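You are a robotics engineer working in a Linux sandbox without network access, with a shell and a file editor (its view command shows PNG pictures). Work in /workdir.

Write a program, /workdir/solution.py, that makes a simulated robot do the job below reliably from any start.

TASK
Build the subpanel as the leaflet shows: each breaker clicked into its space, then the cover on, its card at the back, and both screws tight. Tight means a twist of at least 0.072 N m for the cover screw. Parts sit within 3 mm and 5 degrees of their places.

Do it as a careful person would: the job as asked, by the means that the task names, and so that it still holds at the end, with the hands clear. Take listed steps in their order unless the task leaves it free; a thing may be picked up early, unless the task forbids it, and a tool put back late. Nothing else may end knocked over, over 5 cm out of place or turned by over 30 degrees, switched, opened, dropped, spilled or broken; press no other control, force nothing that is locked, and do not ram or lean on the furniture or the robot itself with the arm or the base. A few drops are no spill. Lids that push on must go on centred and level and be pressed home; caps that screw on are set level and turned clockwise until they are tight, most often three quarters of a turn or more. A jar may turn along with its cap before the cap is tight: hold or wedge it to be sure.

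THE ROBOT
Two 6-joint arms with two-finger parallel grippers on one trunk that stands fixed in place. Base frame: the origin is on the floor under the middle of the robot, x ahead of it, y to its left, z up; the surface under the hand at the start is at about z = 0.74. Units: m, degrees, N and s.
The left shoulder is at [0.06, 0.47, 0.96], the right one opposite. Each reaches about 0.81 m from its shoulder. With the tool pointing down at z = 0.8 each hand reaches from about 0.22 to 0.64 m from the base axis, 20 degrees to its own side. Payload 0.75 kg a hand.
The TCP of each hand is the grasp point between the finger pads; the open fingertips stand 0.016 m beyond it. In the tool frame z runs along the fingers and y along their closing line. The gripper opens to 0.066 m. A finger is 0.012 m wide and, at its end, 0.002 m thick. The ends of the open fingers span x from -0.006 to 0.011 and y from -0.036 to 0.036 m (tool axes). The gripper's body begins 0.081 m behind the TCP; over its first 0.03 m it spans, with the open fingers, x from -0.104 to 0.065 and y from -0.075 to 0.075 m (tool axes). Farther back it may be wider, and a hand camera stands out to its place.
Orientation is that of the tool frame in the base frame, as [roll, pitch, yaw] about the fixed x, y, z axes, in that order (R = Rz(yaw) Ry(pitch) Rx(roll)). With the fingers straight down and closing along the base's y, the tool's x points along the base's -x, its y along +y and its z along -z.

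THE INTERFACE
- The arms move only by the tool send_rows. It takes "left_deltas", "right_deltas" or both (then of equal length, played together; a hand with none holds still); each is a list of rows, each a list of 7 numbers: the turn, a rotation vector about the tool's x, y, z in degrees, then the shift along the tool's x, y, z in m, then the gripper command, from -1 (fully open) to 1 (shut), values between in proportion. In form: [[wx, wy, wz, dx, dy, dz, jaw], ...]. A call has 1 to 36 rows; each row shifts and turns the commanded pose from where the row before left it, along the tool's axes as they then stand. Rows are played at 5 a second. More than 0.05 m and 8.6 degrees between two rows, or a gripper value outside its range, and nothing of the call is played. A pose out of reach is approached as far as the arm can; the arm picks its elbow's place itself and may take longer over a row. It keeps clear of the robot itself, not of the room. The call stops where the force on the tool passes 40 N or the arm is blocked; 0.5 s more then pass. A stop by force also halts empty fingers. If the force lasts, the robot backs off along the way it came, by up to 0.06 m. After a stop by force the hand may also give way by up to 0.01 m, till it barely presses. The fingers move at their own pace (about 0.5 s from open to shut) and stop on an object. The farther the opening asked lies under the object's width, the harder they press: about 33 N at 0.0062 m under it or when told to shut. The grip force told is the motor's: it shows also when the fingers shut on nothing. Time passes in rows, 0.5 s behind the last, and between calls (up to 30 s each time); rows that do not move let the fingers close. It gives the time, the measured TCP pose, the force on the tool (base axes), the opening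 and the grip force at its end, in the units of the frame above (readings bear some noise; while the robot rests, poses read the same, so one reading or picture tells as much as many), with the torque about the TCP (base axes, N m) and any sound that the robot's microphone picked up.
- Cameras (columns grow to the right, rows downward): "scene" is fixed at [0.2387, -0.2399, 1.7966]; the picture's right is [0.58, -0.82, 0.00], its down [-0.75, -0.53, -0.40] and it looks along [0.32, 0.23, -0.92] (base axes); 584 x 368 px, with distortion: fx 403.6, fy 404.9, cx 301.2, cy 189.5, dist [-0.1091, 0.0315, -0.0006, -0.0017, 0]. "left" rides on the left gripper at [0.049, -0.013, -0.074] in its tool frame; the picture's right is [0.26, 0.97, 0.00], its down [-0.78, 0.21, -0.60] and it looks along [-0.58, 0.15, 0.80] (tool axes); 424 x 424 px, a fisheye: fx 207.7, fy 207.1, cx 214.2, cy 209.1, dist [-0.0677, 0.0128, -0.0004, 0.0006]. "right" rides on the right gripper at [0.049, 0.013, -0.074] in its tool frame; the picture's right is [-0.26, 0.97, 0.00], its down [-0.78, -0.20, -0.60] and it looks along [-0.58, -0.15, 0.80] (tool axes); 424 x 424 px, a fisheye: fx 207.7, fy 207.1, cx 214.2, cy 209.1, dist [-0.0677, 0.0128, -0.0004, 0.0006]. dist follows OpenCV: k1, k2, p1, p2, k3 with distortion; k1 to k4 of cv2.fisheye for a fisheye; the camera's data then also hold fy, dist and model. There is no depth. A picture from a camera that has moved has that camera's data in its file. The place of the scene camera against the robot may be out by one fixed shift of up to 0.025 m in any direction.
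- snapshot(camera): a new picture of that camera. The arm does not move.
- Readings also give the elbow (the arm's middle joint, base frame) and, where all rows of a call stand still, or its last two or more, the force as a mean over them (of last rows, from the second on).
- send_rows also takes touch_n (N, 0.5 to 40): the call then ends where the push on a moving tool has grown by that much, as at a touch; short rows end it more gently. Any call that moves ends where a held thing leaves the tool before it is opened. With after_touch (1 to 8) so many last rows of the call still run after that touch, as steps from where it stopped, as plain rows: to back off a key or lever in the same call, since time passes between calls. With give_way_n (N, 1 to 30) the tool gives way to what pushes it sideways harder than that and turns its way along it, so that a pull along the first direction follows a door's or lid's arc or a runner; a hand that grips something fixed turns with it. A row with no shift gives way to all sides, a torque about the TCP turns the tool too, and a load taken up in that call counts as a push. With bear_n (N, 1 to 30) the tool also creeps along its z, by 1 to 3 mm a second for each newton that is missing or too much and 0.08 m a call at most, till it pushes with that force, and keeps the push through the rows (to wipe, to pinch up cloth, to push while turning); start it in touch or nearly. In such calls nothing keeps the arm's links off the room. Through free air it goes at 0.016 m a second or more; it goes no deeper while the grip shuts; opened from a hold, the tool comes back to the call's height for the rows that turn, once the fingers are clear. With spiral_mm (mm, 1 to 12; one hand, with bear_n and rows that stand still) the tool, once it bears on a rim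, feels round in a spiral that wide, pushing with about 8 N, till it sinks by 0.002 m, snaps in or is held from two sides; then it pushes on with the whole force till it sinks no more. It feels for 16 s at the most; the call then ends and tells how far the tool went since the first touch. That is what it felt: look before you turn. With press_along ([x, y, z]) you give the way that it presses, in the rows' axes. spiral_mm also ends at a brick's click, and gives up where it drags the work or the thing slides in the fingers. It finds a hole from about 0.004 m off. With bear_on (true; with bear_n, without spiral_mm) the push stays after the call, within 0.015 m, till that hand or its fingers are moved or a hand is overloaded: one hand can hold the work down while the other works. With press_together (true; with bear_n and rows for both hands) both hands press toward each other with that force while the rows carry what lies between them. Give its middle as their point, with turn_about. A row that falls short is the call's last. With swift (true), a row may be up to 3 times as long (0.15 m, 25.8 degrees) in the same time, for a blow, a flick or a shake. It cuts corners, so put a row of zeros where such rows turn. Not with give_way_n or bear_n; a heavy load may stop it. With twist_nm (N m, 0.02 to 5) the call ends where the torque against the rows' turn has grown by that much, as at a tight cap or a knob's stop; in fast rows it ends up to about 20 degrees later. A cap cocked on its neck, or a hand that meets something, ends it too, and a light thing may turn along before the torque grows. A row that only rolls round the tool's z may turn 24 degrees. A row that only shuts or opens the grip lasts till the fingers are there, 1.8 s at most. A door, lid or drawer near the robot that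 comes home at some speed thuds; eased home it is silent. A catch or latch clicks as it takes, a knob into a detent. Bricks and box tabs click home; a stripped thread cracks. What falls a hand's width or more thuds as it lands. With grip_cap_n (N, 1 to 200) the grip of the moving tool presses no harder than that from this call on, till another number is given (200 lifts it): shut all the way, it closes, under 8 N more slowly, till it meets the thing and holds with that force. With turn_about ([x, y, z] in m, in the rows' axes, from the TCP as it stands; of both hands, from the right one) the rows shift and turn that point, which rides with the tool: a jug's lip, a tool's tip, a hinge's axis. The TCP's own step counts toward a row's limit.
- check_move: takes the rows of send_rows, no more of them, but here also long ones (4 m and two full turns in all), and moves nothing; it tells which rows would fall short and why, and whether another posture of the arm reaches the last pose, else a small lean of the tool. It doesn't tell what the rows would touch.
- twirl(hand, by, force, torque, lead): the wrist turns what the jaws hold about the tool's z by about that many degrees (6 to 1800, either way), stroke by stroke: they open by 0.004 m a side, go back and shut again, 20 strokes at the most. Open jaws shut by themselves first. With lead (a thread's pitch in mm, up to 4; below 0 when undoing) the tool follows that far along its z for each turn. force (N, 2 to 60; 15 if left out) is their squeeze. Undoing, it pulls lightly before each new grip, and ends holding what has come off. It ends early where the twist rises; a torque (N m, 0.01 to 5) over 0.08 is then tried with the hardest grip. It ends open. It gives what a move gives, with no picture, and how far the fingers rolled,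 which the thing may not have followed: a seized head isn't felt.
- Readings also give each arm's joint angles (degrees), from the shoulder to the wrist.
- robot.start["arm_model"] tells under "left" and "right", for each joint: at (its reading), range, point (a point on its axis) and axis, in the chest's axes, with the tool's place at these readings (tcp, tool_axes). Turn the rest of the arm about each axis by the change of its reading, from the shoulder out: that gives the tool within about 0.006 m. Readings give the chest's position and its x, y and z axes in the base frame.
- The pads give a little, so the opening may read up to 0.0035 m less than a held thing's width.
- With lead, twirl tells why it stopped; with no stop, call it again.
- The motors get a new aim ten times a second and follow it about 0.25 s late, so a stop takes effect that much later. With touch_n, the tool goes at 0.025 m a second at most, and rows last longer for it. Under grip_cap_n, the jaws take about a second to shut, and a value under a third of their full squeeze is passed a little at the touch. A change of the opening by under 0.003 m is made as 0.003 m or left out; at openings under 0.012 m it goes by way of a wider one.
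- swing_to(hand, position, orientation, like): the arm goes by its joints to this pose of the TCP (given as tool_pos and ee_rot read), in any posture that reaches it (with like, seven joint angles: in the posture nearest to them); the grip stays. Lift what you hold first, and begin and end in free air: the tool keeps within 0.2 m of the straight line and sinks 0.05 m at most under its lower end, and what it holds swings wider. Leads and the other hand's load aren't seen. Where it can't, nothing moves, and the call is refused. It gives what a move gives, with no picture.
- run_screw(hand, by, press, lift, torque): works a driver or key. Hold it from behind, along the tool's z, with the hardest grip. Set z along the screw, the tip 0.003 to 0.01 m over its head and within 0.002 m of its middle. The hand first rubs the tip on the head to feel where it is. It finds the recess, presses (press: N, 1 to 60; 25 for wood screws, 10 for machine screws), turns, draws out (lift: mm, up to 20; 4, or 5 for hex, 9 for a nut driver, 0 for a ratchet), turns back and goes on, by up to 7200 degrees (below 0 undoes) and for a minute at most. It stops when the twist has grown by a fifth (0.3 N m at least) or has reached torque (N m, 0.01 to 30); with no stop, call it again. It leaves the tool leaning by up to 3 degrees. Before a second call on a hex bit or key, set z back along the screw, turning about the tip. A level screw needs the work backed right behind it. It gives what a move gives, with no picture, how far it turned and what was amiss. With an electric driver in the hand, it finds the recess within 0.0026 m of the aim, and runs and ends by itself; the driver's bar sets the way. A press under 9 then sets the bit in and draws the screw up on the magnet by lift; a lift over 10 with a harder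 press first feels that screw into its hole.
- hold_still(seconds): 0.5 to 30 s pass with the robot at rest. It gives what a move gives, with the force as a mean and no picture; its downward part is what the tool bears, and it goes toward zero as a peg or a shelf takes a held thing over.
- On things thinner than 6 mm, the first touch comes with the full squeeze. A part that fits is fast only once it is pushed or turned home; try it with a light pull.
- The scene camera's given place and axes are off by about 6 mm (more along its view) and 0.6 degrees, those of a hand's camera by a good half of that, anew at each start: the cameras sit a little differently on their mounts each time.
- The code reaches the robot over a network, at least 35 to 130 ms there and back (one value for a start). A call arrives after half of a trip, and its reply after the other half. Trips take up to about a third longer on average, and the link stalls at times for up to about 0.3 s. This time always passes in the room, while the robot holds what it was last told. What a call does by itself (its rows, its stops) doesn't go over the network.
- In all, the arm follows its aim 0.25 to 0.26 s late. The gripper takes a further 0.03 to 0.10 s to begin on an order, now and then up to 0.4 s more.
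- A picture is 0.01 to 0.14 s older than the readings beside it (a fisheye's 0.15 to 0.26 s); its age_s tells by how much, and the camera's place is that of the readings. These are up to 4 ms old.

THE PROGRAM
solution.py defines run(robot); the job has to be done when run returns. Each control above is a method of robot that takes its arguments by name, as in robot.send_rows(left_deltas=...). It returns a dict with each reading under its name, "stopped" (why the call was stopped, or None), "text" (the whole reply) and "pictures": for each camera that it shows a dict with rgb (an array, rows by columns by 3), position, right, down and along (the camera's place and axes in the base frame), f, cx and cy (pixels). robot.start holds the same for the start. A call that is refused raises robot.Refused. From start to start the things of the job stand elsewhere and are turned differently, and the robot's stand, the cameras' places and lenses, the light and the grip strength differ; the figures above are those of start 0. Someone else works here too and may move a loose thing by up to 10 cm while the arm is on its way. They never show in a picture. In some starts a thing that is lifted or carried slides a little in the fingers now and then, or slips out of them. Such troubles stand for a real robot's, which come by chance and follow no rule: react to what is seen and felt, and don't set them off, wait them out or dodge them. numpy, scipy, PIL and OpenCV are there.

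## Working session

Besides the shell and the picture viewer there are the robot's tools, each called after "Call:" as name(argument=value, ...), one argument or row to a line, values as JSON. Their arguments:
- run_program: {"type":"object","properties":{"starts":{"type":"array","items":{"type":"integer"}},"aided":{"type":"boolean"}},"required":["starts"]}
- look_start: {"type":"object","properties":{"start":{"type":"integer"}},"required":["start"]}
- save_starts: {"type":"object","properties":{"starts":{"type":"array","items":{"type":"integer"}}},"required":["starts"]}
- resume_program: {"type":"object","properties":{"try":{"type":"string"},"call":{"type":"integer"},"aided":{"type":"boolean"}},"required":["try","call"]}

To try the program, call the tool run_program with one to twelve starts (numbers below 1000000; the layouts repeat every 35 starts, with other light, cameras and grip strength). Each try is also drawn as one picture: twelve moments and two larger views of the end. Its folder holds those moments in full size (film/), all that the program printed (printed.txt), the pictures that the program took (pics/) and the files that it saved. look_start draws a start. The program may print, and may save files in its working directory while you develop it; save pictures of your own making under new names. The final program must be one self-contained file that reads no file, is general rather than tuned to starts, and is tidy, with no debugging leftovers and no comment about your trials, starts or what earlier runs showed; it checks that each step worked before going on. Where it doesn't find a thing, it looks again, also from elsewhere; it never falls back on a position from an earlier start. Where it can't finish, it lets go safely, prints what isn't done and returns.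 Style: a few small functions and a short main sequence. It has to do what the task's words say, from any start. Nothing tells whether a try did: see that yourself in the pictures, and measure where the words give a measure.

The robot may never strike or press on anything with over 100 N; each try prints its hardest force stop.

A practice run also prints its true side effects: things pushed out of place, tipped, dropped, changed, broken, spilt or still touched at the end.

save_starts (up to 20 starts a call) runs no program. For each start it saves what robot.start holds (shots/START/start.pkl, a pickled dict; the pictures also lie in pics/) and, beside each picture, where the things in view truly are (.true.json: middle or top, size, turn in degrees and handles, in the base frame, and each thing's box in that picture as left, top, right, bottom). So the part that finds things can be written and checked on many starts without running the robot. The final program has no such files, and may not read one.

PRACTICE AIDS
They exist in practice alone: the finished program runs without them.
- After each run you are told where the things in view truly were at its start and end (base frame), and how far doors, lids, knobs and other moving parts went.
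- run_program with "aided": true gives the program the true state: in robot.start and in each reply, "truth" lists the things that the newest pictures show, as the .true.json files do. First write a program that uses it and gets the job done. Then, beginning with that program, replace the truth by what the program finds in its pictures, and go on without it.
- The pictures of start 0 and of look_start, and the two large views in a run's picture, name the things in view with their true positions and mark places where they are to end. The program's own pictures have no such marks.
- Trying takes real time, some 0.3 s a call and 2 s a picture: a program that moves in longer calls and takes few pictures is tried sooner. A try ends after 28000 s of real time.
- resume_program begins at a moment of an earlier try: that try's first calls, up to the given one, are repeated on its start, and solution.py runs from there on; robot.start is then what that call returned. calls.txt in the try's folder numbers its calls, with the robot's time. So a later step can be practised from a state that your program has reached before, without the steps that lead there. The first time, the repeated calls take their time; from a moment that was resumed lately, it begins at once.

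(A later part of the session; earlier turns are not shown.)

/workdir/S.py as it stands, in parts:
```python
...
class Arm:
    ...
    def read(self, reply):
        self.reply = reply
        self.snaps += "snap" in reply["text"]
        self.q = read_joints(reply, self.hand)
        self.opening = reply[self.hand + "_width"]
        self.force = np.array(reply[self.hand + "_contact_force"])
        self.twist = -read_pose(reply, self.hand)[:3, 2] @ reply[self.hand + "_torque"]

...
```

```bash
cd /workdir; cat src/k_cover.py src/l_screws.py src/n_main.py
```

```text
# ---------------------------------------------------------------- the cover

HANGING = np.array([0.005, 0.005, 0.005, 3, 3, 3])
STANDING = np.array([0.005, 0.005, 0.002, 0.5, 0.5, 3])


def light_enough(shop, cover):
    """Whether the cover lies so near the left shoulder that this can lift it."""
    return norm((cover.middle - SHOULDER["left"])[:2]) < 0.54 or cover.middle[2] > BENCH + 0.025


def lid_grip(shop, cover, others, margin=0.003):
    """A grip with which the left hand can both take the cover and set it on the box, or None."""
    arm, seat = shop.left, shop.one("box").pose @ LID
    for grip in leaning(TAB, X, (40, 30), 10.6, 20) if light_enough(shop, cover) else ():
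        M = seat @ grip.frame
        if (M[1, 2] < 0 and reaches(arm, M, 5) and reaches(arm, lifted(M, 0.04), 5)
                and reaches(arm, cover.pose @ grip.frame, 1000 * margin) and can_grip(arm, cover, grip, others, margin)):
            return grip
    return None


def slide_cover(shop, cover):
    """Slides the cover by its tab toward the left shoulder; tells whether there was a way."""
    arm, others = shop.left, shop.others(cover)
    for spot, grip in itertools.product(((0.47, 0.28), (0.5, 0.36), (0.45, 0.22), (0.54, 0.3)), grips_for(cover)):
        goal = resting(cover, np.r_[spot, 0], 0)
        if (can_grip(arm, cover, grip, others) and can_grip(arm, goal, grip, others, 0.01)
                and not in_the_way(others, cover, goal.pose, 0.01)):
            drag(shop, arm, cover, grip, goal.pose)
            return True
    return False


def fetch_cover(shop):
    """Brings the cover to where it can be lifted onto the box; gives it with the grip for that."""
    for _ in range(6):
        cover = shop.one("cover")
        grip = lid_grip(shop, cover, shop.others(cover))
        if grip:
            return cover, grip
        if light_enough(shop, cover):
            moved = move(shop, cover, [Z], lid_grip, home={"left": (0.44, 0.3), "right": (0.5, 0)})
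        else:
            moved = slide_cover(shop, cover)
        if not (moved or make_room(shop, cover) or shove(shop, cover)):
            break
    raise Setback("the cover cannot be taken")


def watch_box(shop):
    """Leaves the right hand where its camera sees the box, clear of the cover and the left hand to come."""
    arm, box = shop.right, shop.one("box")
    seat = box.pose @ LID
    coming = [Thing("cover", COVER, lifted(seat, height) @ shift(0, -0.02, 0)) for height in (0, 0.04, 0.08)]
    M = next((M for M in vantages(arm, apply(seat, (0, -0.06, 0)), 0.21, shop.things + coming)
              if apply(inv(seat), hand_at(M, OPEN).middle)[1] < -0.2), None)
    if M is None:
        raise Setback("the box cannot be watched")
    arm.grip(OPEN)
    travel(shop, arm, M)
    arm.rest()
    arm.parked = True
    confirm(shop, arm.look(), box, STANDING, ONE_SPACE_OFF)


def watched(shop, cover, grip):
    """The grip on the cover as both cameras show it."""
    arm = shop.left
    held_as(shop, arm, arm.look(), cover, grip)
    view, before = shop.right.look(), cover.pose
    match = refine(cover, [view], shop.things + [hand_at(arm.tool, arm.opening)], HANGING, reach=(16, 6, 3))
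    note(shop, view, cover, "watched", match, before)
    log("  off", gap(shop.one("box").pose @ LID, cover.pose) * [1000, 1000, 1000, 1, 1, 1])
    if match < 0.3:
        raise Setback("the cover is not seen over the box")
    return grip._replace(frame=inv(cover.pose) @ arm.tool)


def off_seat(shop, cover):
    """How far the cover's worst corner is from its place on the box."""
    return abs(apply(inv(shop.one("box").pose @ LID) @ cover.pose, COVER.corners) - COVER.corners).max()


def lower_cover(shop, cover, grip):
    """Taps the held cover on the box till it drops over the rim and the breakers; tells whether it did."""
    arm, seat = shop.left, shop.one("box").pose @ LID
    for height in (0.035, 0.016):
        seen = watched(shop, cover, grip)
        advance(arm, lifted(seat @ seen.frame, height))
    for x, y in np.vstack([NUDGES[:1], NUDGES]):
        M = seat @ shift(x, y, 0) @ watched(shop, cover, grip).frame
        arm.settle(lifted(M, 0.012), 0.4, 5)
        log("hover", gap(M, arm.tool) * [1000, 1000, 1000, 1, 1, 1], arm.force)
        for height in (0.006, 0.001, -0.003):
            arm.line(lifted(M, height), 0.002, free=False)
            log("  tap", height, gap(M, arm.tool) * [1000, 1000, 1000, 1, 1, 1], arm.force)
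            if arm.tool[2, 3] - M[2, 3] > height + 0.0035:
                break
        seen = watched(shop, cover, grip)
        if off_seat(shop, cover) < 0.003:
            return True
        arm.line(lifted(seat @ seen.frame, 0.015), 0.003, free=False)
    return False


def seated(shop, cover):
    """Whether a close look shows the cover down on the box at all four corners."""
    box = shop.one("box")
    if off_seat(shop, cover) > 0.012:
        return False
    views = look_round(shop, apply(box.pose, (0, 0, 0.07)), 0.2, 3)
    box.pose = levelled(box.pose, BENCH)
    for thing, loose in ((cover, HANGING), (box, STANDING), (cover, HANGING)):
        match = refine(thing, views, shop.things, loose)
    for view in views:
        note(shop, view, cover, "seated", match, box.pose @ LID)
    return match > 0.3 and off_seat(shop, cover) < 0.003


def put_cover_on(shop):
    for _ in range(4):
        if seated(shop, shop.one("cover")):
            return build_in(shop, shop.one("cover"), LID)
        station_box(shop)
        cover, grip = fetch_cover(shop)
        watch_box(shop)
        take(shop, shop.left, cover, grip)
        travel(shop, shop.left, lifted(shop.one("box").pose @ LID @ grip.frame, 0.055), [(cover, grip)])
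        if not lower_cover(shop, cover, grip):
            break
        let_go(shop.left, grip)
    raise Setback("the cover does not go down on the box")


# ---------------------------------------------------------------- the screws

NARROW = 0.014
PITCH = 0.0008
TAPS = np.array([(0, 0), (0.8, 0), (-0.8, 0), (0, 0.9), (0, -0.9), (1.6, 0), (-1.6, 0), (1, 1.5), (-1, -1.5), (-1, 1.5), (1, -1.5)]) / 1000


def over_hole(shop, grip, side):
    """A screw's frame in the box, tip on the cover's face, that gives the right hand the most room with this grip."""
    arm, box, options = shop.right, shop.one("box"), []
    for yaw in range(0, 360, 5):
        M = box.pose @ hole(side) @ frame(rot(Z, yaw)) @ grip.frame
        if reaches(arm, lifted(M, 0.02), 5) and reaches(arm, lifted(M, -0.01), 5):
            room = hand_at(lifted(M, -0.009), NARROW).room(shop.named("box", "stand", "leaflet"), 0.002)
            options.append((-room, strain(arm, M), yaw))
    if not options or min(options)[0] > 0.002:
        raise Setback("the hand does not reach the screw hole")
    log("facing", min(options), arm.joints_for(box.pose @ hole(side) @ frame(rot(Z, min(options)[2])) @ grip.frame))
    return hole(side) @ frame(rot(Z, min(options)[2]))


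def screw_grip(shop, screw, others, margin=0.003):
    """A grip from which the right hand's camera looks along the screw, or None."""
    grips = [grip for grip in (grips_for(screw) if upright(screw) else screw_grips(43))[1::2]
             if reaches(shop.right, screw.pose @ grip.frame, 1000 * margin) and can_grip(shop.right, screw, grip, others, margin)]
    return min(grips, key=lambda grip: strain(shop.right, screw.pose @ grip.frame), default=None)


def fetch_screw(shop):
    """A screw that lies fit to be taken, with the grip for it."""
    for _ in range(6):
        screws = shop.named("screw")
        for screw in screws:
            grip = screw_grip(shop, screw, shop.others(screw))
            if grip:
                return screw, grip
        if not (any(move(shop, screw, [None], screw_grip, home={"left": (0.5, 0), "right": (0.46, -0.42)}) for screw in screws)
                or any(make_room(shop, screw) for screw in screws) or any(shove(shop, screw) for screw in screws)):
            break
    raise Setback("no screw can be taken")


def tap_in(arm, M):
    """Lowers a held screw on its hole and sweeps its tip about while it sinks; tells whether it went in."""
    def depth():
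        return M[2, 3] - arm.tool[2, 3]
    arm.line(lifted(M, 0.002), 0.002, free=False)
    arm.settle(lifted(M, 0.002), 0.5, 3)
    log("hover", gap(M, arm.tool) * [1000, 1000, 1000, 1, 1, 1], arm.force)
    for aim in (0.002, 0.004, 0.006, 0.008, 0.01):
        arm.line(lifted(M, -aim), 0.001, free=False)
        if depth() < aim - 0.001:
            arm.send([arm.command + [0, 0, 0, 0, 0, 4 * np.sin(np.radians(angle))] for angle in range(30, 361, 30)])
        log("  tap", aim, gap(M, arm.tool) * [1000, 1000, 1000, 1, 1, 1], arm.force)
        if depth() < aim - 0.0025:
            break
    return depth() > 0.0075


def enter_screw(shop, side):
    arm, box, (screw, planned) = shop.right, shop.one("box"), fetch_screw(shop)
    grip = take(shop, arm, screw, planned)
    check_hold(arm, screw, planned)
    place = over_hole(shop, grip, side) @ grip.frame
    travel(shop, arm, lifted(box.pose @ place, 0.02), [(screw, grip)])
    for height in (0.009, 0.005):
        sight_in(shop, arm, screw, grip)
        advance(arm, lifted(box.pose @ place, height), 0.004)
    onward = unit((box.pose @ place)[:3, 2] * [1, 1, 0])
    for along, across in TAPS:
        M = shift(*along * onward + across * np.cross(Z, onward)) @ box.pose @ place
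        if tap_in(arm, M):
            let_go(arm, grip._replace(opening=NARROW + 0.002))
            note(shop, arm.look(), screw.at(box.pose @ hole(side) @ shift(0, 0, -0.011)), "entered")
            return shop.things.remove(screw)
        arm.line(lifted(arm.tool, M[2, 3] + 0.005 - arm.tool[2, 3]), 0.002, free=False)
        sight_in(shop, arm, screw, grip)
    raise Setback("the screw does not find its hole")


def twirl(arm, M):
    """Comes down on a screw's head, turns it clockwise and goes back; gives the angle, None if no head was felt."""
    arm.settle(arm.above(M, arm.tool[2, 3] - M[2, 3]), 1.0, 3)
    arm.dip(M[2, 3] - arm.tool[2, 3])
    arm.settle(M, 0.8, 4)
    a = gap(M, arm.tool)[:3] * 1000
    start, angle, slack = arm.q[5], None, 0.0
    if abs(arm.grip(0) - 0.0075) < 0.002:
        arm.send([arm.command + ROLL * step for step in range(50, 301, 50)], twist_nm=0.09)
        angle = arm.q[5] - start
    log("twirl", a.round(1), arm.opening, angle and round(angle), (gap(M, arm.tool)[:3] * 1000).round(1), round(arm.twist, 2), (arm.reply["stopped"] or "")[30:60])
    arm.grip(NARROW)
    for _ in range(4):
        if arm.tool[2, 3] < M[2, 3] + 0.006:
            slack = arm.dip(M[2, 3] + 0.009 - arm.tool[2, 3], slack)
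    arm.follow([arm.q + ROLL * back for back in np.linspace(0, arm.joints_for(M)[5] - arm.q[5], 8)[1:]])
    return angle


def run_down(shop, side):
    """Runs a screw down with the fingertips till its head meets the cover; tells whether there was one in the hole."""
    arm, box, turned, stops, misses = shop.right, shop.one("box"), 0, 0, 0

    def over(height):
        return pointing(arm.hand, (box.pose @ hole(side))[:3, 3] + (TIP[2, 3] + height) * Z, roll=-150)
    arm.grip(NARROW)
    travel(shop, arm, over(0.03))
    confirm(shop, arm.look(), box)
    advance(arm, over(0.013))
    while turned < 2700 and stops < (2 if turned > 1900 else 4) and misses < 4:
        confirm(shop, arm.look(), box)
        angle = twirl(arm, over(max(0.0013, 0.004 - PITCH * turned / 360 - 0.001 * misses)))
        if angle is None:
            misses += 1
        else:
            turned, stops = turned + angle, stops + (angle < 280)
    arm.line(over(0.04))
    note(shop, arm.look(), Thing("screw", SCREW, box.pose @ hole(side) @ shift(0, 0, -0.0185)), "run down", turned)
    return turned > 1000 or stops > 1


def put_screw_in(shop, side):
    """Gets a screw into one hole and down on the cover. One that is seen nowhere may stand in the hole already."""
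    if not (missing(shop, ["screw"]) and run_down(shop, side)):
        enter_screw(shop, side)
        if not run_down(shop, side):
            raise Setback("the screw is not in its hole")
    shop.screws[side] = "down"
    shop.kit.remove(next(part for part in shop.kit if part.name == "screw"))


# ---------------------------------------------------------------- the job

KIT = ("box", "cover", "leaflet", "driver", "screw", "screw", *[colour for colour, _ in ORDER])
STEPS = [*[(f"the {colour} breaker at space {int(space)}", insert_breaker, colour, space) for colour, space in ORDER],
         ("the cover", put_cover_on), ("the screws", screw_cover)]


def run(robot):
    shop = Workshop(robot, KIT)
    for number, (_, step, *arguments) in enumerate(STEPS):
        if not persist(shop, step, *arguments):
            print("not done:", ", ".join(what for what, *_ in STEPS[number:]))
            break
        checkpoint(shop, number)
    for arm in shop.arms:
        park(shop, arm)
```

```bash
cd /workdir; awk -F'[][ ]' '$2>=1352 && $2<=1516' runs/048_start86/log.txt | cut -c1-190 | head -90
```

```text
[1352 2616s] confirm red 0.5414 [-1.8 -0.8  2.8 -0.1  1.4  0.1] v158 truth single breaker [-0.9 -3.8 -2.9] tilt 0
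[1352 2616s] CHECKPOINT 6
[1356 2631s] confirm cover 0.7265 [ 0.6 -0.6 -0.2 -0.  -0.   0.1] v159 truth panel cover [ 5.2 -9.4  1. ] tilt 0
[1362 2641s] drag lead [ 0.0004 -0.0005  0.    ] [ 8.5 -0.9 -4.2]
[1363 2641s] confirm cover 0.71 [ 0.9  1.1 -0.4 -0.2 -0.1  0.2] v160 truth panel cover [ 5.4 -8.2  0.7] tilt 0
[1364 2644s] drag lead [ 0.0012 -0.0011  0.    ] [ 6.1 -1.8 -6.3]
[1365 2644s] confirm cover 0.7022 [ 0.4  1.  -0.4 -0.2 -0.1  0.2] v161 truth panel cover [ 4.6 -7.2  0.6] tilt 0
[1366 2646s] drag lead [0.002  0.0006 0.    ] [ 5.2 -3.9 -7.2]
[1367 2646s] confirm cover 0.7187 [ 0.3  0.6 -0.2 -0.2 -0.1 -0. ] v162 truth panel cover [ 3.4 -6.5  1.5] tilt 0
[1371 2651s] confirm cover 0.716 [-0.3  0.1  0.   0.  -0.   0.1] v163 truth panel cover [ 3.6 -6.6  0.4] tilt 0
[1376 2664s] confirm box 0.5807 [ 0.7 -0.7  1.5 -0.1 -0.2  0.1] v164 truth single breaker [-2.5  8.5  4.9] tilt 0
[1379 2673s] confirm cover 0.4202 [-0.6 -1.6 -0.5  0.1 -0.1  0. ] v165 truth panel cover [ 4.3 -5.   1. ] tilt 0
[1383 2679s] taken cover 0.0118 [ 0.3 -0.4  0.4  0.7 -0.1 -0.1]
[1385 2684s] held cover 0.7234 [ 1.3 -0.2  0.9  0.6  0.6  0.2] v166 truth panel cover [-1.8 -2.7  1.2] tilt 2
[1386 2684s] watched cover 0.856 [-1.2  1.   0.4 -0.9  0.2 -0.3] v167 truth panel cover [-0.6 -3.9  0.8] tilt 2
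[1386 2684s]   off [-6.3042 -0.1573 68.8265 -2.0647  1.7946  0.1543]
[1390 2689s] held cover 0.82 [ 1.1 -1.9  0.5  0.8  0.1 -0.3] v168 truth panel cover [-1.8 -1.8  1.9] tilt 0
[1391 2689s] watched cover 0.8463 [-1.1  2.4  1.5 -0.7  0.7  0.3] v169 truth panel cover [-0.9 -4.4  0.5] tilt 0
[1391 2689s]   off [-2.5392 -0.1683 39.1325 -0.1811  0.1133  0.5548]
[1395 2693s] held cover 0.835 [ 1.1 -1.7  0.6  0.7  0.2 -0.3] v170 truth panel cover [-2.3 -1.8  1.4] tilt 1
[1396 2693s] watched cover 0.8692 [-1.1  2.3  0.8 -0.9  0.2  0.2] v171 truth panel cover [-1.2 -4.3  0.6] tilt 1
[1396 2693s]   off [-1.1581 -1.7502 16.9877 -1.9093 -0.1269  0.2392]
[1401 2700s] hover [ 0.6362  0.2904 14.6546 -1.4975 -0.6366  0.1687] [ 1.9 -2.9 -8.8]
[1402 2702s]   tap 0.006 [-5.223  -1.4515 10.9192 -0.8037  0.711   0.1101] [-2.8  7.3 -4.2]
[1403 2702s] held cover 0.8494 [ 1.1 -1.5  0.7  0.5  0.3 -0.3] v172 truth panel cover [-2.2 -1.5  1.3] tilt 1
[1404 2702s] watched cover 0.8648 [-0.9  2.2  1.  -0.7  0.1  0.2] v173 truth panel cover [-1.3 -3.9  0.2] tilt 1
[1404 2702s]   off [-5.3912 -1.8593 10.3807 -0.7679  0.7979  0.0394]
[1406 2704s] held cover 0.8406 [ 1.1 -1.7  0.5  0.8  0.3 -0.3] v174 truth panel cover [-2.3 -1.   0.8] tilt 1
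[1407 2704s] watched cover 0.8123 [-1.   2.4  0.2 -1.2  0.   0.1] v175 truth panel cover [-1.3 -3.8  1.6] tilt 1
[1407 2704s]   off [-1.2694 -1.209  24.9956 -1.5475  0.4918  0.6122]
[1412 2710s] hover [-0.3866  1.3617 10.8819  0.2689 -0.2517 -0.2055] [-2.8  7.  -3.4]
[1413 2712s]   tap 0.006 [-1.8697 -3.1541 12.8498 -1.2538  0.6699  0.6104] [-0.2 -0.3 -2.6]
[1414 2712s] held cover 0.8136 [ 1.1 -1.3  0.6  0.6  0.4 -0.2] v176 truth panel cover [-2.2 -1.7  1.8] tilt 1
[1415 2712s] watched cover 0.8662 [-0.9  2.1  1.2 -0.3  0.2  0.2] v177 truth panel cover [-1.4 -3.9 -0.4] tilt 1
[1415 2712s]   off [-2.2978 -2.8048 13.0054 -0.5591  0.982   0.8532]
[1417 2713s] held cover 0.8295 [ 1.1 -1.8  0.4  0.9  0.3 -0.2] v178 truth panel cover [-2.  -1.1  1.2] tilt 1
[1418 2713s] watched cover 0.8564 [-0.9  2.3  1.1 -1.1  0.4  0.2] v179 truth panel cover [-1.2 -3.7  0.2] tilt 1
[1418 2713s]   off [-4.5007 -0.1984 22.44   -1.425   0.8295  0.1702]
[1423 2720s] hover [-0.5251 -0.5016 11.0154 -0.4443 -1.352   0.3638] [-0.5  3.2 -2.6]
[1424 2721s]   tap 0.006 [-3.2841 -1.6142 11.093  -1.0293  1.0847  0.4185] [-2.9  6.1 -3.1]
[1425 2721s] held cover 0.8501 [ 1.1 -1.7  0.4  0.8  0.4 -0.3] v180 truth panel cover [-1.6 -0.8  1.3] tilt 1
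[1426 2721s] watched cover 0.8627 [-0.8  2.5  0.7 -1.1  0.1  0.2] v181 truth panel cover [-0.7 -3.6  0.7] tilt 1
[1426 2721s]   off [-3.9072 -1.2089  9.9508 -1.0503  0.799   0.4933]
[1428 2723s] held cover 0.8383 [ 1.1 -1.6  0.6  0.7  0.4 -0.2] v182 truth panel cover [-1.7 -1.2  1.4] tilt 1
[1429 2723s] watched cover 0.8497 [-1.1  2.5  0.2 -1.1  0.1  0.1] v183 truth panel cover [-0.7 -4.   1.2] tilt 1
[1429 2723s]   off [-1.9591 -1.9319 23.3858 -1.315   0.6598  0.4975]
[1434 2729s] hover [ 0.301  -0.3858 12.3962 -0.3126  0.1703  0.0171] [-1.7  3.3 -2.6]
[1435 2731s]   tap 0.006 [-1.2084  0.2022  9.5297 -0.6361  0.5287 -0.0042] [ 2.1 -0.3 -0.7]
[1436 2731s] held cover 0.8544 [ 1.  -1.4 -2.7  1.6  0.3 -0.3] v184 truth panel cover [-1.9 -1.2  1.2] tilt 1
[1437 2731s] watched cover 0.8617 [-1.2  2.9  1.6 -0.5 -0.1  0.2] v185 truth panel cover [-0.7 -4.3 -0.4] tilt 1
[1437 2731s]   off [-1.8249  0.0172  6.993   0.9177  0.1554 -0.0076]
[1439 2733s] held cover 0.846 [ 1.1 -1.4 -2.5  1.3  0.6 -0.5] v186 truth panel cover [-2.1 -2.2  1.1] tilt 2
[1440 2733s] watched cover 0.856 [-1.3  2.1  0.4 -0.9  0.1  0.1] v187 truth panel cover [-0.9 -4.5  0.7] tilt 2
[1440 2733s]   off [-2.961  -1.5006 20.8824 -1.8183  1.5361  0.2111]
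[1445 2739s] hover [ 0.1403  1.0091 11.6799 -0.7555  0.0237  0.0272] [-3.3  4.3 -2.4]
[1446 2741s]   tap 0.006 [-4.9771 -1.8987 10.8345 -0.9658  0.8585  0.0845] [-3.   6.6 -4. ]
[1447 2741s] held cover 0.8573 [ 1.  -1.5 -2.5  1.4  0.5 -0.5] v188 truth panel cover [-1.9 -1.8  0.9] tilt 1
[1448 2741s] watched cover 0.8615 [-1.   2.7  1.  -0.6  0.2  0.2] v189 truth panel cover [-1.  -4.6 -0.1] tilt 1
[1448 2741s]   off [-4.7235 -2.0405 10.7108 -0.556   0.8923  0.086 ]
[1450 2743s] held cover 0.8389 [ 1.1 -1.4 -2.5  1.4  0.6 -0.5] v190 truth panel cover [-2.2 -1.4  0.8] tilt 1
[1451 2743s] watched cover 0.8506 [-1.2  2.4  0.1 -1.2  0.2  0.1] v191 truth panel cover [-1.1 -4.1  0.8] tilt 1
[1451 2743s]   off [-1.5538 -1.9258 23.8172 -1.8172  0.7925  0.2622]
[1456 2749s] hover [-0.7203  1.4169  9.5715 -0.8159  0.7305  0.1279] [-0.7  0.8 -2.9]
[1457 2750s]   tap 0.006 [-4.1354 -2.1028 10.9683 -0.9093  0.9723 -0.0302] [-2.2  6.3 -2.8]
[1458 2750s] held cover 0.8659 [ 1.  -1.4 -2.6  1.4  0.5 -0.4] v192 truth panel cover [-2.1 -2.   0.8] tilt 1
[1459 2750s] watched cover 0.863 [-1.3  2.6  1.3 -0.4  0.3  0.1] v193 truth panel cover [-0.9 -4.7 -0.5] tilt 1
[1459 2750s]   off [-5.7721 -2.8361 11.1362 -0.1545  1.0222  0.1001]
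[1461 2752s] held cover 0.8401 [ 1.1 -1.4 -2.4  1.1  0.5 -0.4] v194 truth panel cover [-1.9 -1.9  0.6] tilt 1
[1462 2752s] watched cover 0.8567 [-1.3  2.1  0.1 -1.   0.1  0.1] v195 truth panel cover [-0.6 -4.2  0.5] tilt 1
[1462 2752s]   off [-2.005  -0.8591 20.1375 -1.9844  0.7157  0.6095]
[1467 2759s] hover [-0.6357  0.7995 10.9563 -1.4155 -0.4714 -0.7959] [-2.5  5.3 -2.4]
[1468 2760s]   tap 0.006 [-5.0593 -1.9814 10.3081 -1.0692  0.8071  0.2719] [-2.4  6.3 -2.6]
[1469 2760s] held cover 0.8461 [ 1.1 -1.5 -2.6  1.3  0.5 -0.4] v196 truth panel cover [-2.1 -1.7  1.2] tilt 1
[1470 2760s] watched cover 0.855 [-1.   2.2  0.8 -0.7  0.1  0.1] v197 truth panel cover [-1.2 -4.2  0.4] tilt 1
[1470 2760s]   off [-5.4697 -2.5664 10.2162 -0.741   0.7432  0.2386]
[1472 2762s] held cover 0.8317 [ 1.1 -1.4 -2.5  1.2  0.6 -0.4] v198 truth panel cover [-1.8 -2.2  1.2] tilt 1
[1473 2762s] watched cover 0.8492 [-1.   2.   0.  -1.   0.1  0.1] v199 truth panel cover [-0.8 -4.5  1.2] tilt 1
[1473 2762s]   off [-1.8737 -2.4678 21.4468 -1.4864  0.8523  0.5277]
[1478 2769s] hover [ 0.8473  0.3552 11.1113  0.994  -1.0603  0.0528] [-1.1  3.  -2.9]
[1479 2770s]   tap 0.006 [-2.9606 -1.1306  9.2967 -0.816   1.0654  0.0094] [-0.6 -0.3  0.7]
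[1480 2772s]   tap 0.001 [-3.8627 -3.4293  8.6222 -1.0996  0.7978  0.0802] [-2.   6.5  0.2]
[1481 2772s] held cover 0.853 [ 1.2 -1.  -2.2  1.7  0.  -0.1] v200 truth panel cover [-2.2 -1.7  1.5] tilt 0
[1482 2772s] watched cover 0.8669 [-1.   2.4  0.4 -0.8  0.1  0.2] v201 truth panel cover [-1.2 -4.3  1.1] tilt 0
[1482 2772s]   off [-4.2635 -2.4033  8.5452 -0.4666  0.1411  0.3575]
[1484 2774s] held cover 0.8326 [ 1.1 -1.3 -2.5  2.   0.2 -0.2] v202 truth panel cover [-2.3 -1.   1.4] tilt 1
[1485 2774s] watched cover 0.814 [-1.1  2.4  0.1 -1.2  0.1  0.2] v203 truth panel cover [-1.2 -3.8  1.3] tilt 1
[1485 2774s]   off [-0.4653 -3.1901 23.2822 -1.4907  0.8186  0.1137]
[1490 2781s] hover [-1.1621 -0.5294 11.9657  0.1588  0.1346 -0.2161] [-0.8  4.5 -2.3]
[1491 2782s]   tap 0.006 [-4.3818 -1.7044  9.6447 -0.9005  1.089  -0.1445] [ 0.1 -2.4  0.8]
[1492 2782s] held cover 0.8527 [ 1.1 -1.1 -2.4  1.9  0.2 -0.2] v204 truth panel cover [-1.9 -0.9  1.4] tilt 1
```

```bash
cd /workdir; cat > t_f.py <<'E'
import glob,re
for r in sorted(glob.glob('runs/04[68]_*')):
    L=open(r+'/log.txt').read().split('\n')
    out=[];on=False
    for l in L:
        if 'taken cover' in l: on=True; out.append('|')
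        if 'CHECKPOINT 7' in l: on=False; out.append('OK')
        if on and 'hover' in l: out.append('h')
        if on and 'tap 0.006' in l:
            v=re.findall(r'\[([^\]]*)\]',l)[1].split(); out[-1]='(%.0f,%.0f,%.0f)'%tuple(map(float,v[:3]))
    print(r[5:],' '.join(out)[:230])
E
python3 t_f.py; cat src/m_driver.py
```

```text
046_start35 | (-1,-0,8) (-1,-1,8) (-2,-1,8) OK
046_start36 
046_start39 
046_start41 | | (-0,1,5) OK
046_start42 | | (-1,1,6) OK
046_start43 
046_start46 | | (-0,1,4) OK
046_start47 | (1,1,4) OK
046_start53 | (-0,-2,7) OK
046_start54 | (0,1,7) OK
046_start55 | (0,1,7) OK
046_start64 | (-0,0,7) | (1,1,7) OK
048_start70 | (-1,1,5) OK
048_start72 
048_start73 | (-1,-1,6) OK
048_start75 
048_start79 | (1,0,5) OK
048_start80 | | (1,-1,6) OK
048_start83 | (-1,1,5) OK
048_start84 | (1,1,5) OK
048_start85 | (2,-1,9) (1,1,6) (1,0,5) (0,-0,5) | (1,-1,6) OK
048_start86 | (-5,-1,11) (-2,-3,13) (-3,-2,11) (-1,0,10) (-5,-2,11) (-4,-2,11) (-5,-2,10) (-3,-1,9) (-4,-2,10) (-3,-1,9) (-5,-2,11) | (-4,0,11) (-3,-1,12) (-3,1,8) (-4,1,9) (-2,1,7) (-4,-0,7) (-4,-0,8) (-2,1,8) (-4,-3,14) (-7,-3,14) (-6,-3,15
048_start87 | (-1,1,5) OK
048_start88 | (0,-0,6) OK


# ---------------------------------------------------------------- the screwdriver

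POINT = -0.102 * Z
PADS = shift(0.005, 0, 0.004)
DRIVING_Y = -0.185
STROKE = 170
BEARING = 7
TIGHT = 0.22
AIMS = np.array([(0, 0), (0, 0), (0, 2), (0, -2), (2, 0), (-2, 0)]) / 1000


def push_box(shop):
    """Pushes the closed box along by its left wall, till the right hand reaches both screws with the driver."""
    arm = shop.left
    for _ in range(4):
        box = shop.one("box")
        way = shift(0, DRIVING_Y - box.pose[1, 3], 0)
        if way[1, 3] > -0.025:
            return
        grip = min(pinches((0, 138.5, 35), rot(X, -50) @ -Z, X, 0, 66), key=lambda grip: strain(arm, box.pose @ grip.frame))
        clear_away(shop, [zone([box, box.at(box.pose @ way @ way), hand_at(backed(box.pose @ grip.frame, 0.035), OPEN)])])
        arm.grip(OPEN)
        travel(shop, arm, backed(box.pose @ grip.frame, 0.035))
        arm.line(box.pose @ way @ grip.frame, 0.006, free=False)
        log("pushed", gap(box.pose @ way @ grip.frame, arm.tool) * [1000, 1000, 1000, 1, 1, 1], arm.force)
        box.pose = box.pose @ shift(0, apply(inv(box.pose @ grip.frame), arm.tool[:3, 3]) @ grip.frame[1, :3], 0)
        arm.line(backed(arm.tool, 0.04), free=False)
        travel(shop, shop.right, next(vantages(shop.right, apply(box.pose, (0, 0, 0.07)), 0.22, shop.things)))
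        confirm(shop, shop.right.look(), box, SEEN_BEFORE * 2, AROUND)
    raise Setback("the box cannot be pushed along")


def driver_grip(shop, driver, others, margin=0.003):
    """A grip on the handle in which the right hand leans toward the driver's point, or None."""
    grips = [grip for tilt in (45, 35, 25) for toward in [rot(Y, -tilt) @ -X] for grip in sorted(
        pinches(63 * Z + 9 * toward, toward, Y, 32, 14), key=lambda grip: strain(shop.right, driver.pose @ grip.frame))]
    return next((grip for grip in grips if reaches(shop.right, driver.pose @ grip.frame, 1000 * margin)
                 and can_grip(shop.right, driver, grip, others, margin)), None)


def fetch_driver(shop):
    for _ in range(4):
        driver = shop.one("driver")
        grip = driver_grip(shop, driver, shop.others(driver))
        if grip:
            return driver, grip
        if not (move(shop, driver, [X], driver_grip, home={"left": (0.5, 0), "right": (0.45, -0.5)})
                or make_room(shop, driver) or fish_out(shop, driver) or shove(shop, driver)):
            break
    raise Setback("the screwdriver cannot be taken")


def swivelled(grip, degrees):
    """The grip once the thing has turned about the fingers' closing line."""
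    return grip._replace(frame=grip.frame @ PADS @ frame(rot(Y, -degrees)) @ inv(PADS))


def point_at(place, R, grip):
    """The tool frame, turned by R, that has the held driver's point at a place."""
    return frame(R, place - R @ apply(inv(grip.frame), POINT))


def straighten(shop, driver, grip):
    """Swivels the held driver against the box's end wall till its point is on the hand's axis; gives the new grip."""
    arm, box, (x, _, z) = shop.right, shop.one("box"), apply(inv(grip.frame), POINT)
    R, wall = box.pose[:3, :3] @ rot(Z, -90 * np.sign(x)) @ DOWN, apply(box.pose, (0, -0.141, 0.045))
    grips = [swivelled(grip, angle) for angle in np.linspace(0, -heading((z, x)), int(abs(x) / 0.005) + 2)]
    travel(shop, arm, point_at(wall - 0.025 * box.pose[:3, 1], R, grip), [(driver, grip)])
    check_hold(arm, driver, grip)
    arm.carried, arm.swivelled = [(driver, grips[-1])], True
    path = between(arm.tool, point_at(wall, R, grip), 0.005) + [point_at(wall, R, grip) for grip in grips]
    arm.follow([arm.joints_for(M) for M in path], free=False)
    arm.line(shift(*-0.04 * box.pose[:3, 1]) @ arm.tool, free=False)
    return grips[-1]


def black_point(view, guess):
    """Where, level with a guess, the driver's black point shows against the bench."""
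    places = guess + grid(-0.025, 0.025, -0.025, 0.025, 0.0004, 0).reshape(-1, 3)
    side, light = unit(np.cross(Z, guess - view.camera[:3, 3])), view.tones[..., 0].copy()

    def shade(across, heights):
        offsets = [(a * side + z * Z) / 1000 for a, z in itertools.product(across, heights)]
        return sample(light, view.pixels(places[:, None] + offsets)).mean(1)
    contrast = np.min([shade([0], (-5, -7)), shade([5], (0, 4)), shade([-5], (0, 4))], axis=0) - shade((-1, 0, 1), (1, 3, 5))
    near = norm(places - places[contrast.argmax()], axis=1) < 0.005
    return np.average(places[near], axis=0, weights=np.maximum(contrast[near] - 0.7 * contrast.max(), 1e-9))


def watch_point(shop, driver, grip, spot):
    """The circle that the left camera sees the driver's point run as the wrist rolls: its radius and its height."""
    arm, length = shop.right, apply(inv(grip.frame), POINT)[2]
    shown = [pointing("right", spot + length * Z, roll=roll) for roll in (135, 45, -45, -135)]
    around = shop.others(driver) + [hand_at(M, arm.opening) for M in shown]
    M = next((M for M in vantages(shop.left, spot + 0.02 * Z, 0.15, around) if hand_at(M, OPEN).middle[1] > spot[1] + 0.06), None)
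    if M is None:
        return None
    travel(shop, shop.left, M)
    shop.left.parked = True
    travel(shop, arm, shown[0], [(driver, grip)])
    turns, offsets = [], []
    for M in shown:
        arm.line(M, 0.027)
        arm.rest()
        check_hold(arm, driver, grip)
        axis, view = apply(arm.tool, length * Z), shop.left.look()
        turns += list(np.c_[arm.tool[:2, :2], np.eye(2)])
        offsets += list((black_point(view, axis) - axis)[:2])
        note(shop, view, driver.at(arm.tool @ inv(grip.frame)), "side")
    park(shop, arm)
    park(shop, shop.left)
    circle, sight_line = np.linalg.lstsq(turns, offsets, rcond=None)[0], axis - view.camera[:3, 3]
    longer = circle[2:] @ sight_line[:2] * sight_line[2] / (sight_line[:2] @ sight_line[:2])
    log("circle", circle * 1000, (turns @ circle - offsets) * 1000, "length", length * 1000, longer * 1000, sight_line, arm.opening)
    return np.r_[circle[:2], length + longer] if abs(turns @ circle - offsets).max() < 0.002 else None


def find_point(shop, driver, grip):
    """The grip on the driver, with its point measured and near the hand's axis."""
    for x, y in ((0.16, 0.03), (0.17, -0.01), (0.15, 0.06)) * 2:
        if abs(apply(inv(grip.frame), POINT)[0]) > 0.012:
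            grip = straighten(shop, driver, grip)
        before, point = apply(inv(grip.frame), POINT), watch_point(shop, driver, grip, apply(shop.one("box").pose, (x, y, 0.035)))
        if point is not None:
            R = Rotation.align_vectors([PADS[:3, 3] - point], [Z])[0].as_matrix()
            grip = grip._replace(frame=shift(*POINT) @ inv(frame(R, point)))
            if abs(point[0]) < 0.012 and abs(point - before)[2] < 0.006:
                return grip
    raise Setback("the screwdriver's point is not seen")


class Driving:
    """The held driver upright over a screw. Only the shoulder raises and lowers it, so that its point keeps its way."""

    def __init__(self, shop, driver, grip, side):
        self.arm, self.driver, self.grip, self.slack, self.touched = shop.right, driver, grip, np.zeros(6), False
        self.point, self.head = inv(grip.frame) @ shift(*POINT), shop.one("box").pose @ hole(side)
        self.yaw = min(range(0, 360, 3), key=lambda yaw: abs(self.arm.joints_for(self.over(0.02, yaw=yaw))[5] + STROKE / 2))
        travel(shop, self.arm, self.over(0.03, yaw=self.yaw), [(driver, grip)])
        driver.pose = self.arm.tool @ inv(grip.frame)
        confirm(shop, self.arm.look(), shop.one("box"))
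        self.head = shop.one("box").pose @ hole(side) @ shift(0, 0, 0.003)

    def over(self, height, offset=(0, 0), yaw=0):
        return self.head @ frame(rot(Z, yaw), (*offset, height)) @ inv(self.point)

    @property
    def height(self):
        return (self.arm.tool @ self.point)[2, 3] - self.head[2, 3]

    def dip(self, height, slack=0.0):
        return self.arm.dip(height - self.height, slack, self.point)

    def aim(self, offset):
        """Sets the point on a way that the shoulder alone will take down to the head."""
        arm, M = self.arm, self.over(0, offset, self.yaw)
        weight = np.diag([1000, 1000, 0, 0.3, 0.3, 0.1])
        weight[:2, 2] = -1000 * arm.above(np.eye(4), 1, self.point)[:2, 3]
        for _ in range(3):
            arm.line(arm.above(M, 0.028, self.point), 0.006)
            self.slack = self.dip(0.008 if self.touched else 0.012, self.dip(0.018))
            arm.settle(M, 0.6, 8, self.point, weight, JOINT_SETS[JOINT_SETS[:, 1] == 0])
            log("aimed", np.multiply(offset, 1000), (weight @ gap(M @ self.point, arm.tool @ self.point)).round(1), round(self.height * 1000, 1), self.slack[1].round(2))
            if norm(weight[:2] @ gap(M @ self.point, arm.tool @ self.point)) < 1.1:
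                break

    def bear(self, angle, place=None):
        """Bears down while it turns the driver clockwise with its point kept at a place."""
        arm, J = self.arm, self.arm.jacobian(self.point)
        path = np.linspace(arm.q, arm.q + ROLL * angle, int(abs(angle) / 8) + 2)[1:]
        path[:, 1] -= COMPLIANCE[1] * BEARING * np.degrees(J[2, 1])
        for q in path if angle else ():
            M = forward(arm.hand, q * (1 - LIFT) + arm.q * LIFT + arm.error[:6]) @ self.point
            q[[0, 4]] += np.linalg.solve(J[:2, [0, 4]], place - M[:2, 3])
        arm.follow(path, self.slack, free=False)
        check_hold(arm, self.driver, self.grip)

    def touch(self):
        """Lowers the point till it stays put, and takes that for the height of the head."""
        heights = [1, 1, 1, self.height]
        while len(heights) < 20 and -0.012 < heights[-1] < heights[-4] - 0.001:
            if heights[-1] > max(0.005, heights[-2] - 0.001):
                self.slack = self.slack + 0.12 * LIFT
            self.bear(0)
            heights.append(self.height)
        log("  set", (np.array(heights[3:]) * 1000).round(1), (((self.arm.tool @ self.point)[:2, 3] - self.head[:2, 3]) * 1000).round(1), self.arm.force)
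        self.head, self.touched = lifted(self.head, max(self.height, 0) if self.touched else self.height), True

    def tighten(self, offset):
        """Sets the point on the head, turns it and draws it out; tells whether the screw got tight."""
        self.aim(offset)
        self.touch()
        arm, twists, T = self.arm, [0, 0], []
        start, place = arm.q[5], (arm.tool @ self.point)[:2, 3]
        while len(twists) < 30 and arm.q[5] - start < STROKE + 40 * (twists[-1] > 0.08) and min(twists[-2:]) < TIGHT:
            self.bear(25 if twists[-1] < 0.08 else 5, place)
            twists.append(arm.twist)
            T.append(f"{arm.q[5] - start:.0f}:{arm.twist:.2f}/{self.height * 1000:.1f}")
        for _ in range(5):
            if arm.twist > 0.09:
                self.bear(-2.5, place)
        log("  turn", *T, "unwound", round(arm.q[5] - start), round(arm.twist, 2), arm.opening, arm.force, (((arm.tool @ self.point)[:2, 3] - place) * 1000).round(1))
        self.dip(0.02)
        return min(twists[-2:]) > TIGHT


def lay_down(shop, arm, driver, grip, place):
    """Sets the swivelled driver's point on the bench and lowers the hand till the grip is as it was at first."""
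    M, side, now = place.pose @ grip.frame, np.sign(apply(inv(grip.frame), POINT)[0]), arm.carried[0][1]
    spot = apply(place.pose, POINT) * [1, 1, 0] + BENCH * Z
    path = [point_at(spot, M[:3, :3], swivelled(now, side * angle)) for angle in range(-6, 90, 2)]
    path = [F for F in path if F[2, 3] > M[2, 3] + 0.001]
    travel(shop, arm, lifted(path[0], 0.02), arm.carried)
    arm.follow([arm.joints_for(F) for F in between(arm.tool, path[0], 0.005) + path], free=False)
    log("laid", gap(path[-1], arm.tool) * [1000, 1000, 1000, 1, 1, 1], arm.force)
    let_go(arm, grip)
    driver.pose = place.pose
    confirm(shop, arm.look(), driver, 2 * SEEN_BEFORE, AROUND)


def tighten_screws(shop):
    driver, grip = fetch_driver(shop)
    take(shop, shop.right, driver, grip)
    for side in (1, -1) * 3:
        if shop.screws[side] != "tight":
            grip = find_point(shop, driver, grip)
            work = Driving(shop, driver, grip, side)
            if any(work.tighten(offset) for offset in AIMS):
                shop.screws[side] = "tight"
    set_down(shop)
    for side in shop.screws:
        if shop.screws[side] != "tight":
            shop.screws[side] = "loose"
            shop.kit.append(Thing("screw", SCREW, np.eye(4)))
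    if "loose" in shop.screws.values():
        raise Setback("a screw does not get tight")


def screw_cover(shop):
    push_box(shop)
    for side in shop.screws:
        if shop.screws[side] == "loose":
            put_screw_in(shop, side)
            checkpoint(shop, f"in{side}")
    tighten_screws(shop)
```

```bash
cd /workdir; awk -F'[][ ]' '$2>=880 && $2<=1130' runs/048_start85/log.txt | cut -c1-210 | grep -v -E "held cover|watched|  off" | head -100
```

```text
[882 1690s] inspect screw 0.6495 [-0.1  0.   0.   0.  -0.   0.1] v144 truth cover screw [ 3.2  1.2 -0.5] tilt 82
[882 1690s] inspect screw 0.6495 [-0.1  0.   0.   0.  -0.   0.1] v145 truth cover screw [ 3.2  1.2 -0.5] tilt 82
[882 1690s] inspect screw 0.6495 [-0.1  0.   0.   0.  -0.   0.1] v146 truth cover screw [ 3.2  1.2 -0.5] tilt 82
[890 1705s] pinched screw 0.0081  v147 truth cover screw [3.2 1.6 0.5] tilt 82
[891 1707s] taken screw 0.0081 [  0.6  -2.  -16.8  -0.3   0.   -0.5]
[891 1707s] facing (-0.002, np.float64(-13.073245966287281), 200) [30.815  34.9046 93.4232  5.0018 93.0138 10.436 ]
[893 1714s] confirm box 0.6119 [ 0.2  1.4  0.8  0.  -0.1 -0. ] v148 truth single breaker [2.7 9.7 5.9] tilt 0
[895 1716s] confirm box 0.6009 [-0.1 -0.1 -0.   0.1  0.  -0.1] v149 truth subpanel box [  1.8  -3.1 -11.1] tilt 0
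[900 1722s] hover [ 1.3232 -0.4864  2.4517  0.4879 -0.8799 -0.0575] [ 5.5  3.3 -2.9]
[902 1728s]   tap 0.002 [ 0.7388  1.0456 -0.8491  0.2311  0.0886 -0.0307] [-5.6 -4.2  1.1]
[904 1732s]   tap 0.004 [-3.381   0.2364 -2.2363 -0.0827  0.6228  0.1971] [ 3.3  3.2 12.4]
[906 1738s]   tap 0.006 [ 1.1172  0.4434 -1.7737  0.1036 -0.0466 -0.106 ] [-4.3 -1.2 10.6]
[908 1740s] confirm box 0.5846 [ 0.2 -1.3  0.9 -0.3  0.   0.2] v150 truth subpanel box [  1.5  -1.  -12. ] tilt 0
[912 1745s] hover [-0.4743 -0.5078  1.599   0.0675 -0.3389 -0.4137] [-3.  -0.7  1.7]
[914 1750s]   tap 0.002 [ 1.281  -0.7706 -1.1467  0.1484  0.0485  0.6529] [-1.6 -2.   1.7]
[915 1752s]   tap 0.004 [ 0.3527  0.4749 -3.3953  0.0657 -0.0482  0.0056] [ 1.1 -0.5  6.6]
[917 1757s]   tap 0.006 [-2.6821  0.1802 -4.3263  0.4224  0.6465  0.2301] [ 1.5  0.4 10.5]
[919 1762s]   tap 0.008 [ 1.2434  1.8234 -3.9083  0.119  -0.2411  0.203 ] [-3.6 -0.9  8.7]
[921 1764s] confirm box 0.598 [-0.1  0.2 -0.1  0.   0.  -0. ] v151 truth subpanel box [  1.6  -1.2 -11.9] tilt 0
[923 1767s] hover [-0.1202  0.243   2.389   0.0761 -0.0467 -0.4192] [ 1.6 -0.1  2.1]
[924 1769s]   tap 0.002 [-0.0659 -0.851  -1.7583 -0.1237  0.0874 -0.0084] [0.2 0.  2.8]
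[925 1771s]   tap 0.004 [-0.435  -0.5227 -3.4412  0.0342  0.026  -0.1602] [1.1 0.6 2.4]
[927 1776s]   tap 0.006 [ 2.1254  0.4835 -3.9913  0.5312 -0.288   0.5927] [-6.3 -4.6  6.2]
[929 1781s]   tap 0.008 [-2.884   0.048  -5.4898  0.1406  0.4615 -0.0709] [-1.3  0.2  9.3]
[931 1783s] confirm box 0.6146 [ 0.1 -0.  -0.2  0.  -0.  -0. ] v152 truth subpanel box [  1.5  -1.1 -11.7] tilt 0
[935 1789s] hover [-0.8717 -0.2135  1.0736 -0.3948 -0.1582  0.1986] [ 3.6  1.6 -3. ]
[936 1791s]   tap 0.002 [ 1.1055 -0.8822 -1.8977 -0.0098 -0.1727 -0.1572] [-4.7 -3.   2.4]
[937 1792s]   tap 0.004 [-0.7685 -0.0307 -5.08    0.2881 -0.2062 -0.0608] [ 0.1 -0.7  3.8]
[939 1797s]   tap 0.006 [ 0.6594 -0.9901 -5.1375 -0.0345 -0.0988  0.4203] [-2.6 -2.2  0.9]
[941 1802s]   tap 0.008 [-2.8485 -0.5693 -7.049   0.0332  0.4437  0.1116] [-1.  -0.9  5. ]
[943 1807s]   tap 0.01 [ 1.7425 -0.367  -7.2953  0.3714 -0.1991  0.0678] [-7.9 -2.2  9. ]
[945 1809s] confirm box 0.583 [ 0.1 -0.1  0.1 -0.  -0.   0. ] v153 truth subpanel box [  1.5  -1.1 -11.8] tilt 0
[948 1814s] hover [ 0.0753  0.3897  2.1636 -0.032   0.162  -0.0444] [-3.3 -2.4  0.9]
[949 1816s]   tap 0.002 [-1.265  -0.5634 -2.7774 -0.1279  0.1226  0.178 ] [0.6 0.7 1.7]
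[950 1817s]   tap 0.004 [ 0.4935  0.1303 -4.8574  0.157  -0.1108 -0.1398] [-4.7 -1.8  1.4]
[951 1819s]   tap 0.006 [ 1.5593  0.1884 -5.6923  0.1155 -0.2332  0.1226] [-4.2 -2.9  0.9]
[952 1820s]   tap 0.008 [-0.8146 -0.4248 -8.2677 -0.1134 -0.0725 -0.2623] [2.4 0.  4.9]
[954 1825s]   tap 0.01 [ 1.2452  0.3928 -8.3121  0.5125 -0.259   0.6584] [-2.4 -0.7  5.3]
[957 1828s] entered screw   v154 truth cover screw [ 7.8 -2.3  1.9] tilt 83
[961 1839s] confirm box 0.5694 [-1.2 -1.2 -0.3  0.1 -0.  -0.4] v155 truth subpanel box [  2.7   0.2 -11.4] tilt 0
[963 1842s] confirm box 0.5021 [ 0.3 -0.   0.   0.1  0.  -0.1] v156 truth subpanel box [  2.4   0.3 -11.4] tilt 0
[969 1857s] twirl [ 0.6 -0.1 -1.2] 0.0075 299 [-0.3  1.6 -1.8] 0.06 
[974 1870s] confirm box 0.4827 [-0.3 -0.1 -0.1  0.  -0.   0.1] v157 truth subpanel box [  2.7   0.4 -11.4] tilt 0
[979 1877s] twirl [-0.1  0.2  0.3] 0.003 None [0.1 1.  0.6] -0.02 
[983 1882s] confirm box 0.485 [ 0.2  0.1 -0.2 -0.  -0.  -0. ] v158 truth subpanel box [  2.5   0.3 -11.2] tilt 0
[985 1885s] twirl [-0.5  0.5  1.5] 0.003 None [0.  1.4 2.4] 0.02 
[989 1890s] confirm box 0.4857 [-0.   0.7 -0.1 -0.  -0.   0.1] v159 truth subpanel box [  2.6  -0.4 -11. ] tilt 0
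[998 1902s] twirl [1.5 0.9 2.2] 0.0029 None [2.  1.4 2.8] -0.04 
[1002 1907s] confirm box 0.4955 [-0.3  0.4 -0.   0.   0.   0. ] v160 truth subpanel box [  3.8  -0.8 -11. ] tilt 0
[1011 1919s] twirl [ 2.7 -0.1  2.5] 0.0029 None [2.2 1.1 2.9] -0.04 
[1016 1926s] run down screw 299.4261  v161 truth cover screw [ 3.   9.  10.6] tilt 86
[1016 1926s] SETBACK the screw is not in its hole
[1106 2116s] inspect screw 0.7008 [ -19.1   12.6    0.     0.    -0.  -169.7] v162 truth cover screw [ 4.3  2.2 -0.5] tilt 82
[1106 2116s] inspect screw 0.7008 [ -19.1   12.6    0.     0.    -0.  -169.7] v163 truth cover screw [ 4.3  2.2 -0.5] tilt 82
[1106 2116s] inspect screw 0.7008 [ -19.1   12.6    0.     0.    -0.  -169.7] v164 truth cover screw [ 4.3  2.2 -0.5] tilt 82
[1115 2139s] inspect screw 0.0031 [11.9 10.9 -0.   0.  -0.  40.3] v165 truth single breaker [50.8 62.3 50.5] tilt 0
[1115 2139s] inspect screw 0.0031 [11.9 10.9 -0.   0.  -0.  40.3] v166 truth single breaker [50.8 62.3 50.5] tilt 0
[1115 2139s] inspect screw 0.0031 [11.9 10.9 -0.   0.  -0.  40.3] v167 truth single breaker [50.8 62.3 50.5] tilt 0
[1124 2162s] inspect screw 0.0235 [ 1.   4.7  0.  -0.  -0.   6.3] v168 truth cover screw holder [  2.5  16.7 -11. ] tilt 0
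[1124 2162s] inspect screw 0.0235 [ 1.   4.7  0.  -0.  -0.   6.3] v169 truth cover screw holder [  2.5  16.7 -11. ] tilt 0
[1124 2162s] inspect screw 0.0235 [ 1.   4.7  0.  -0.  -0.   6.3] v170 truth cover screw holder [  2.5  16.7 -11. ] tilt 0
```

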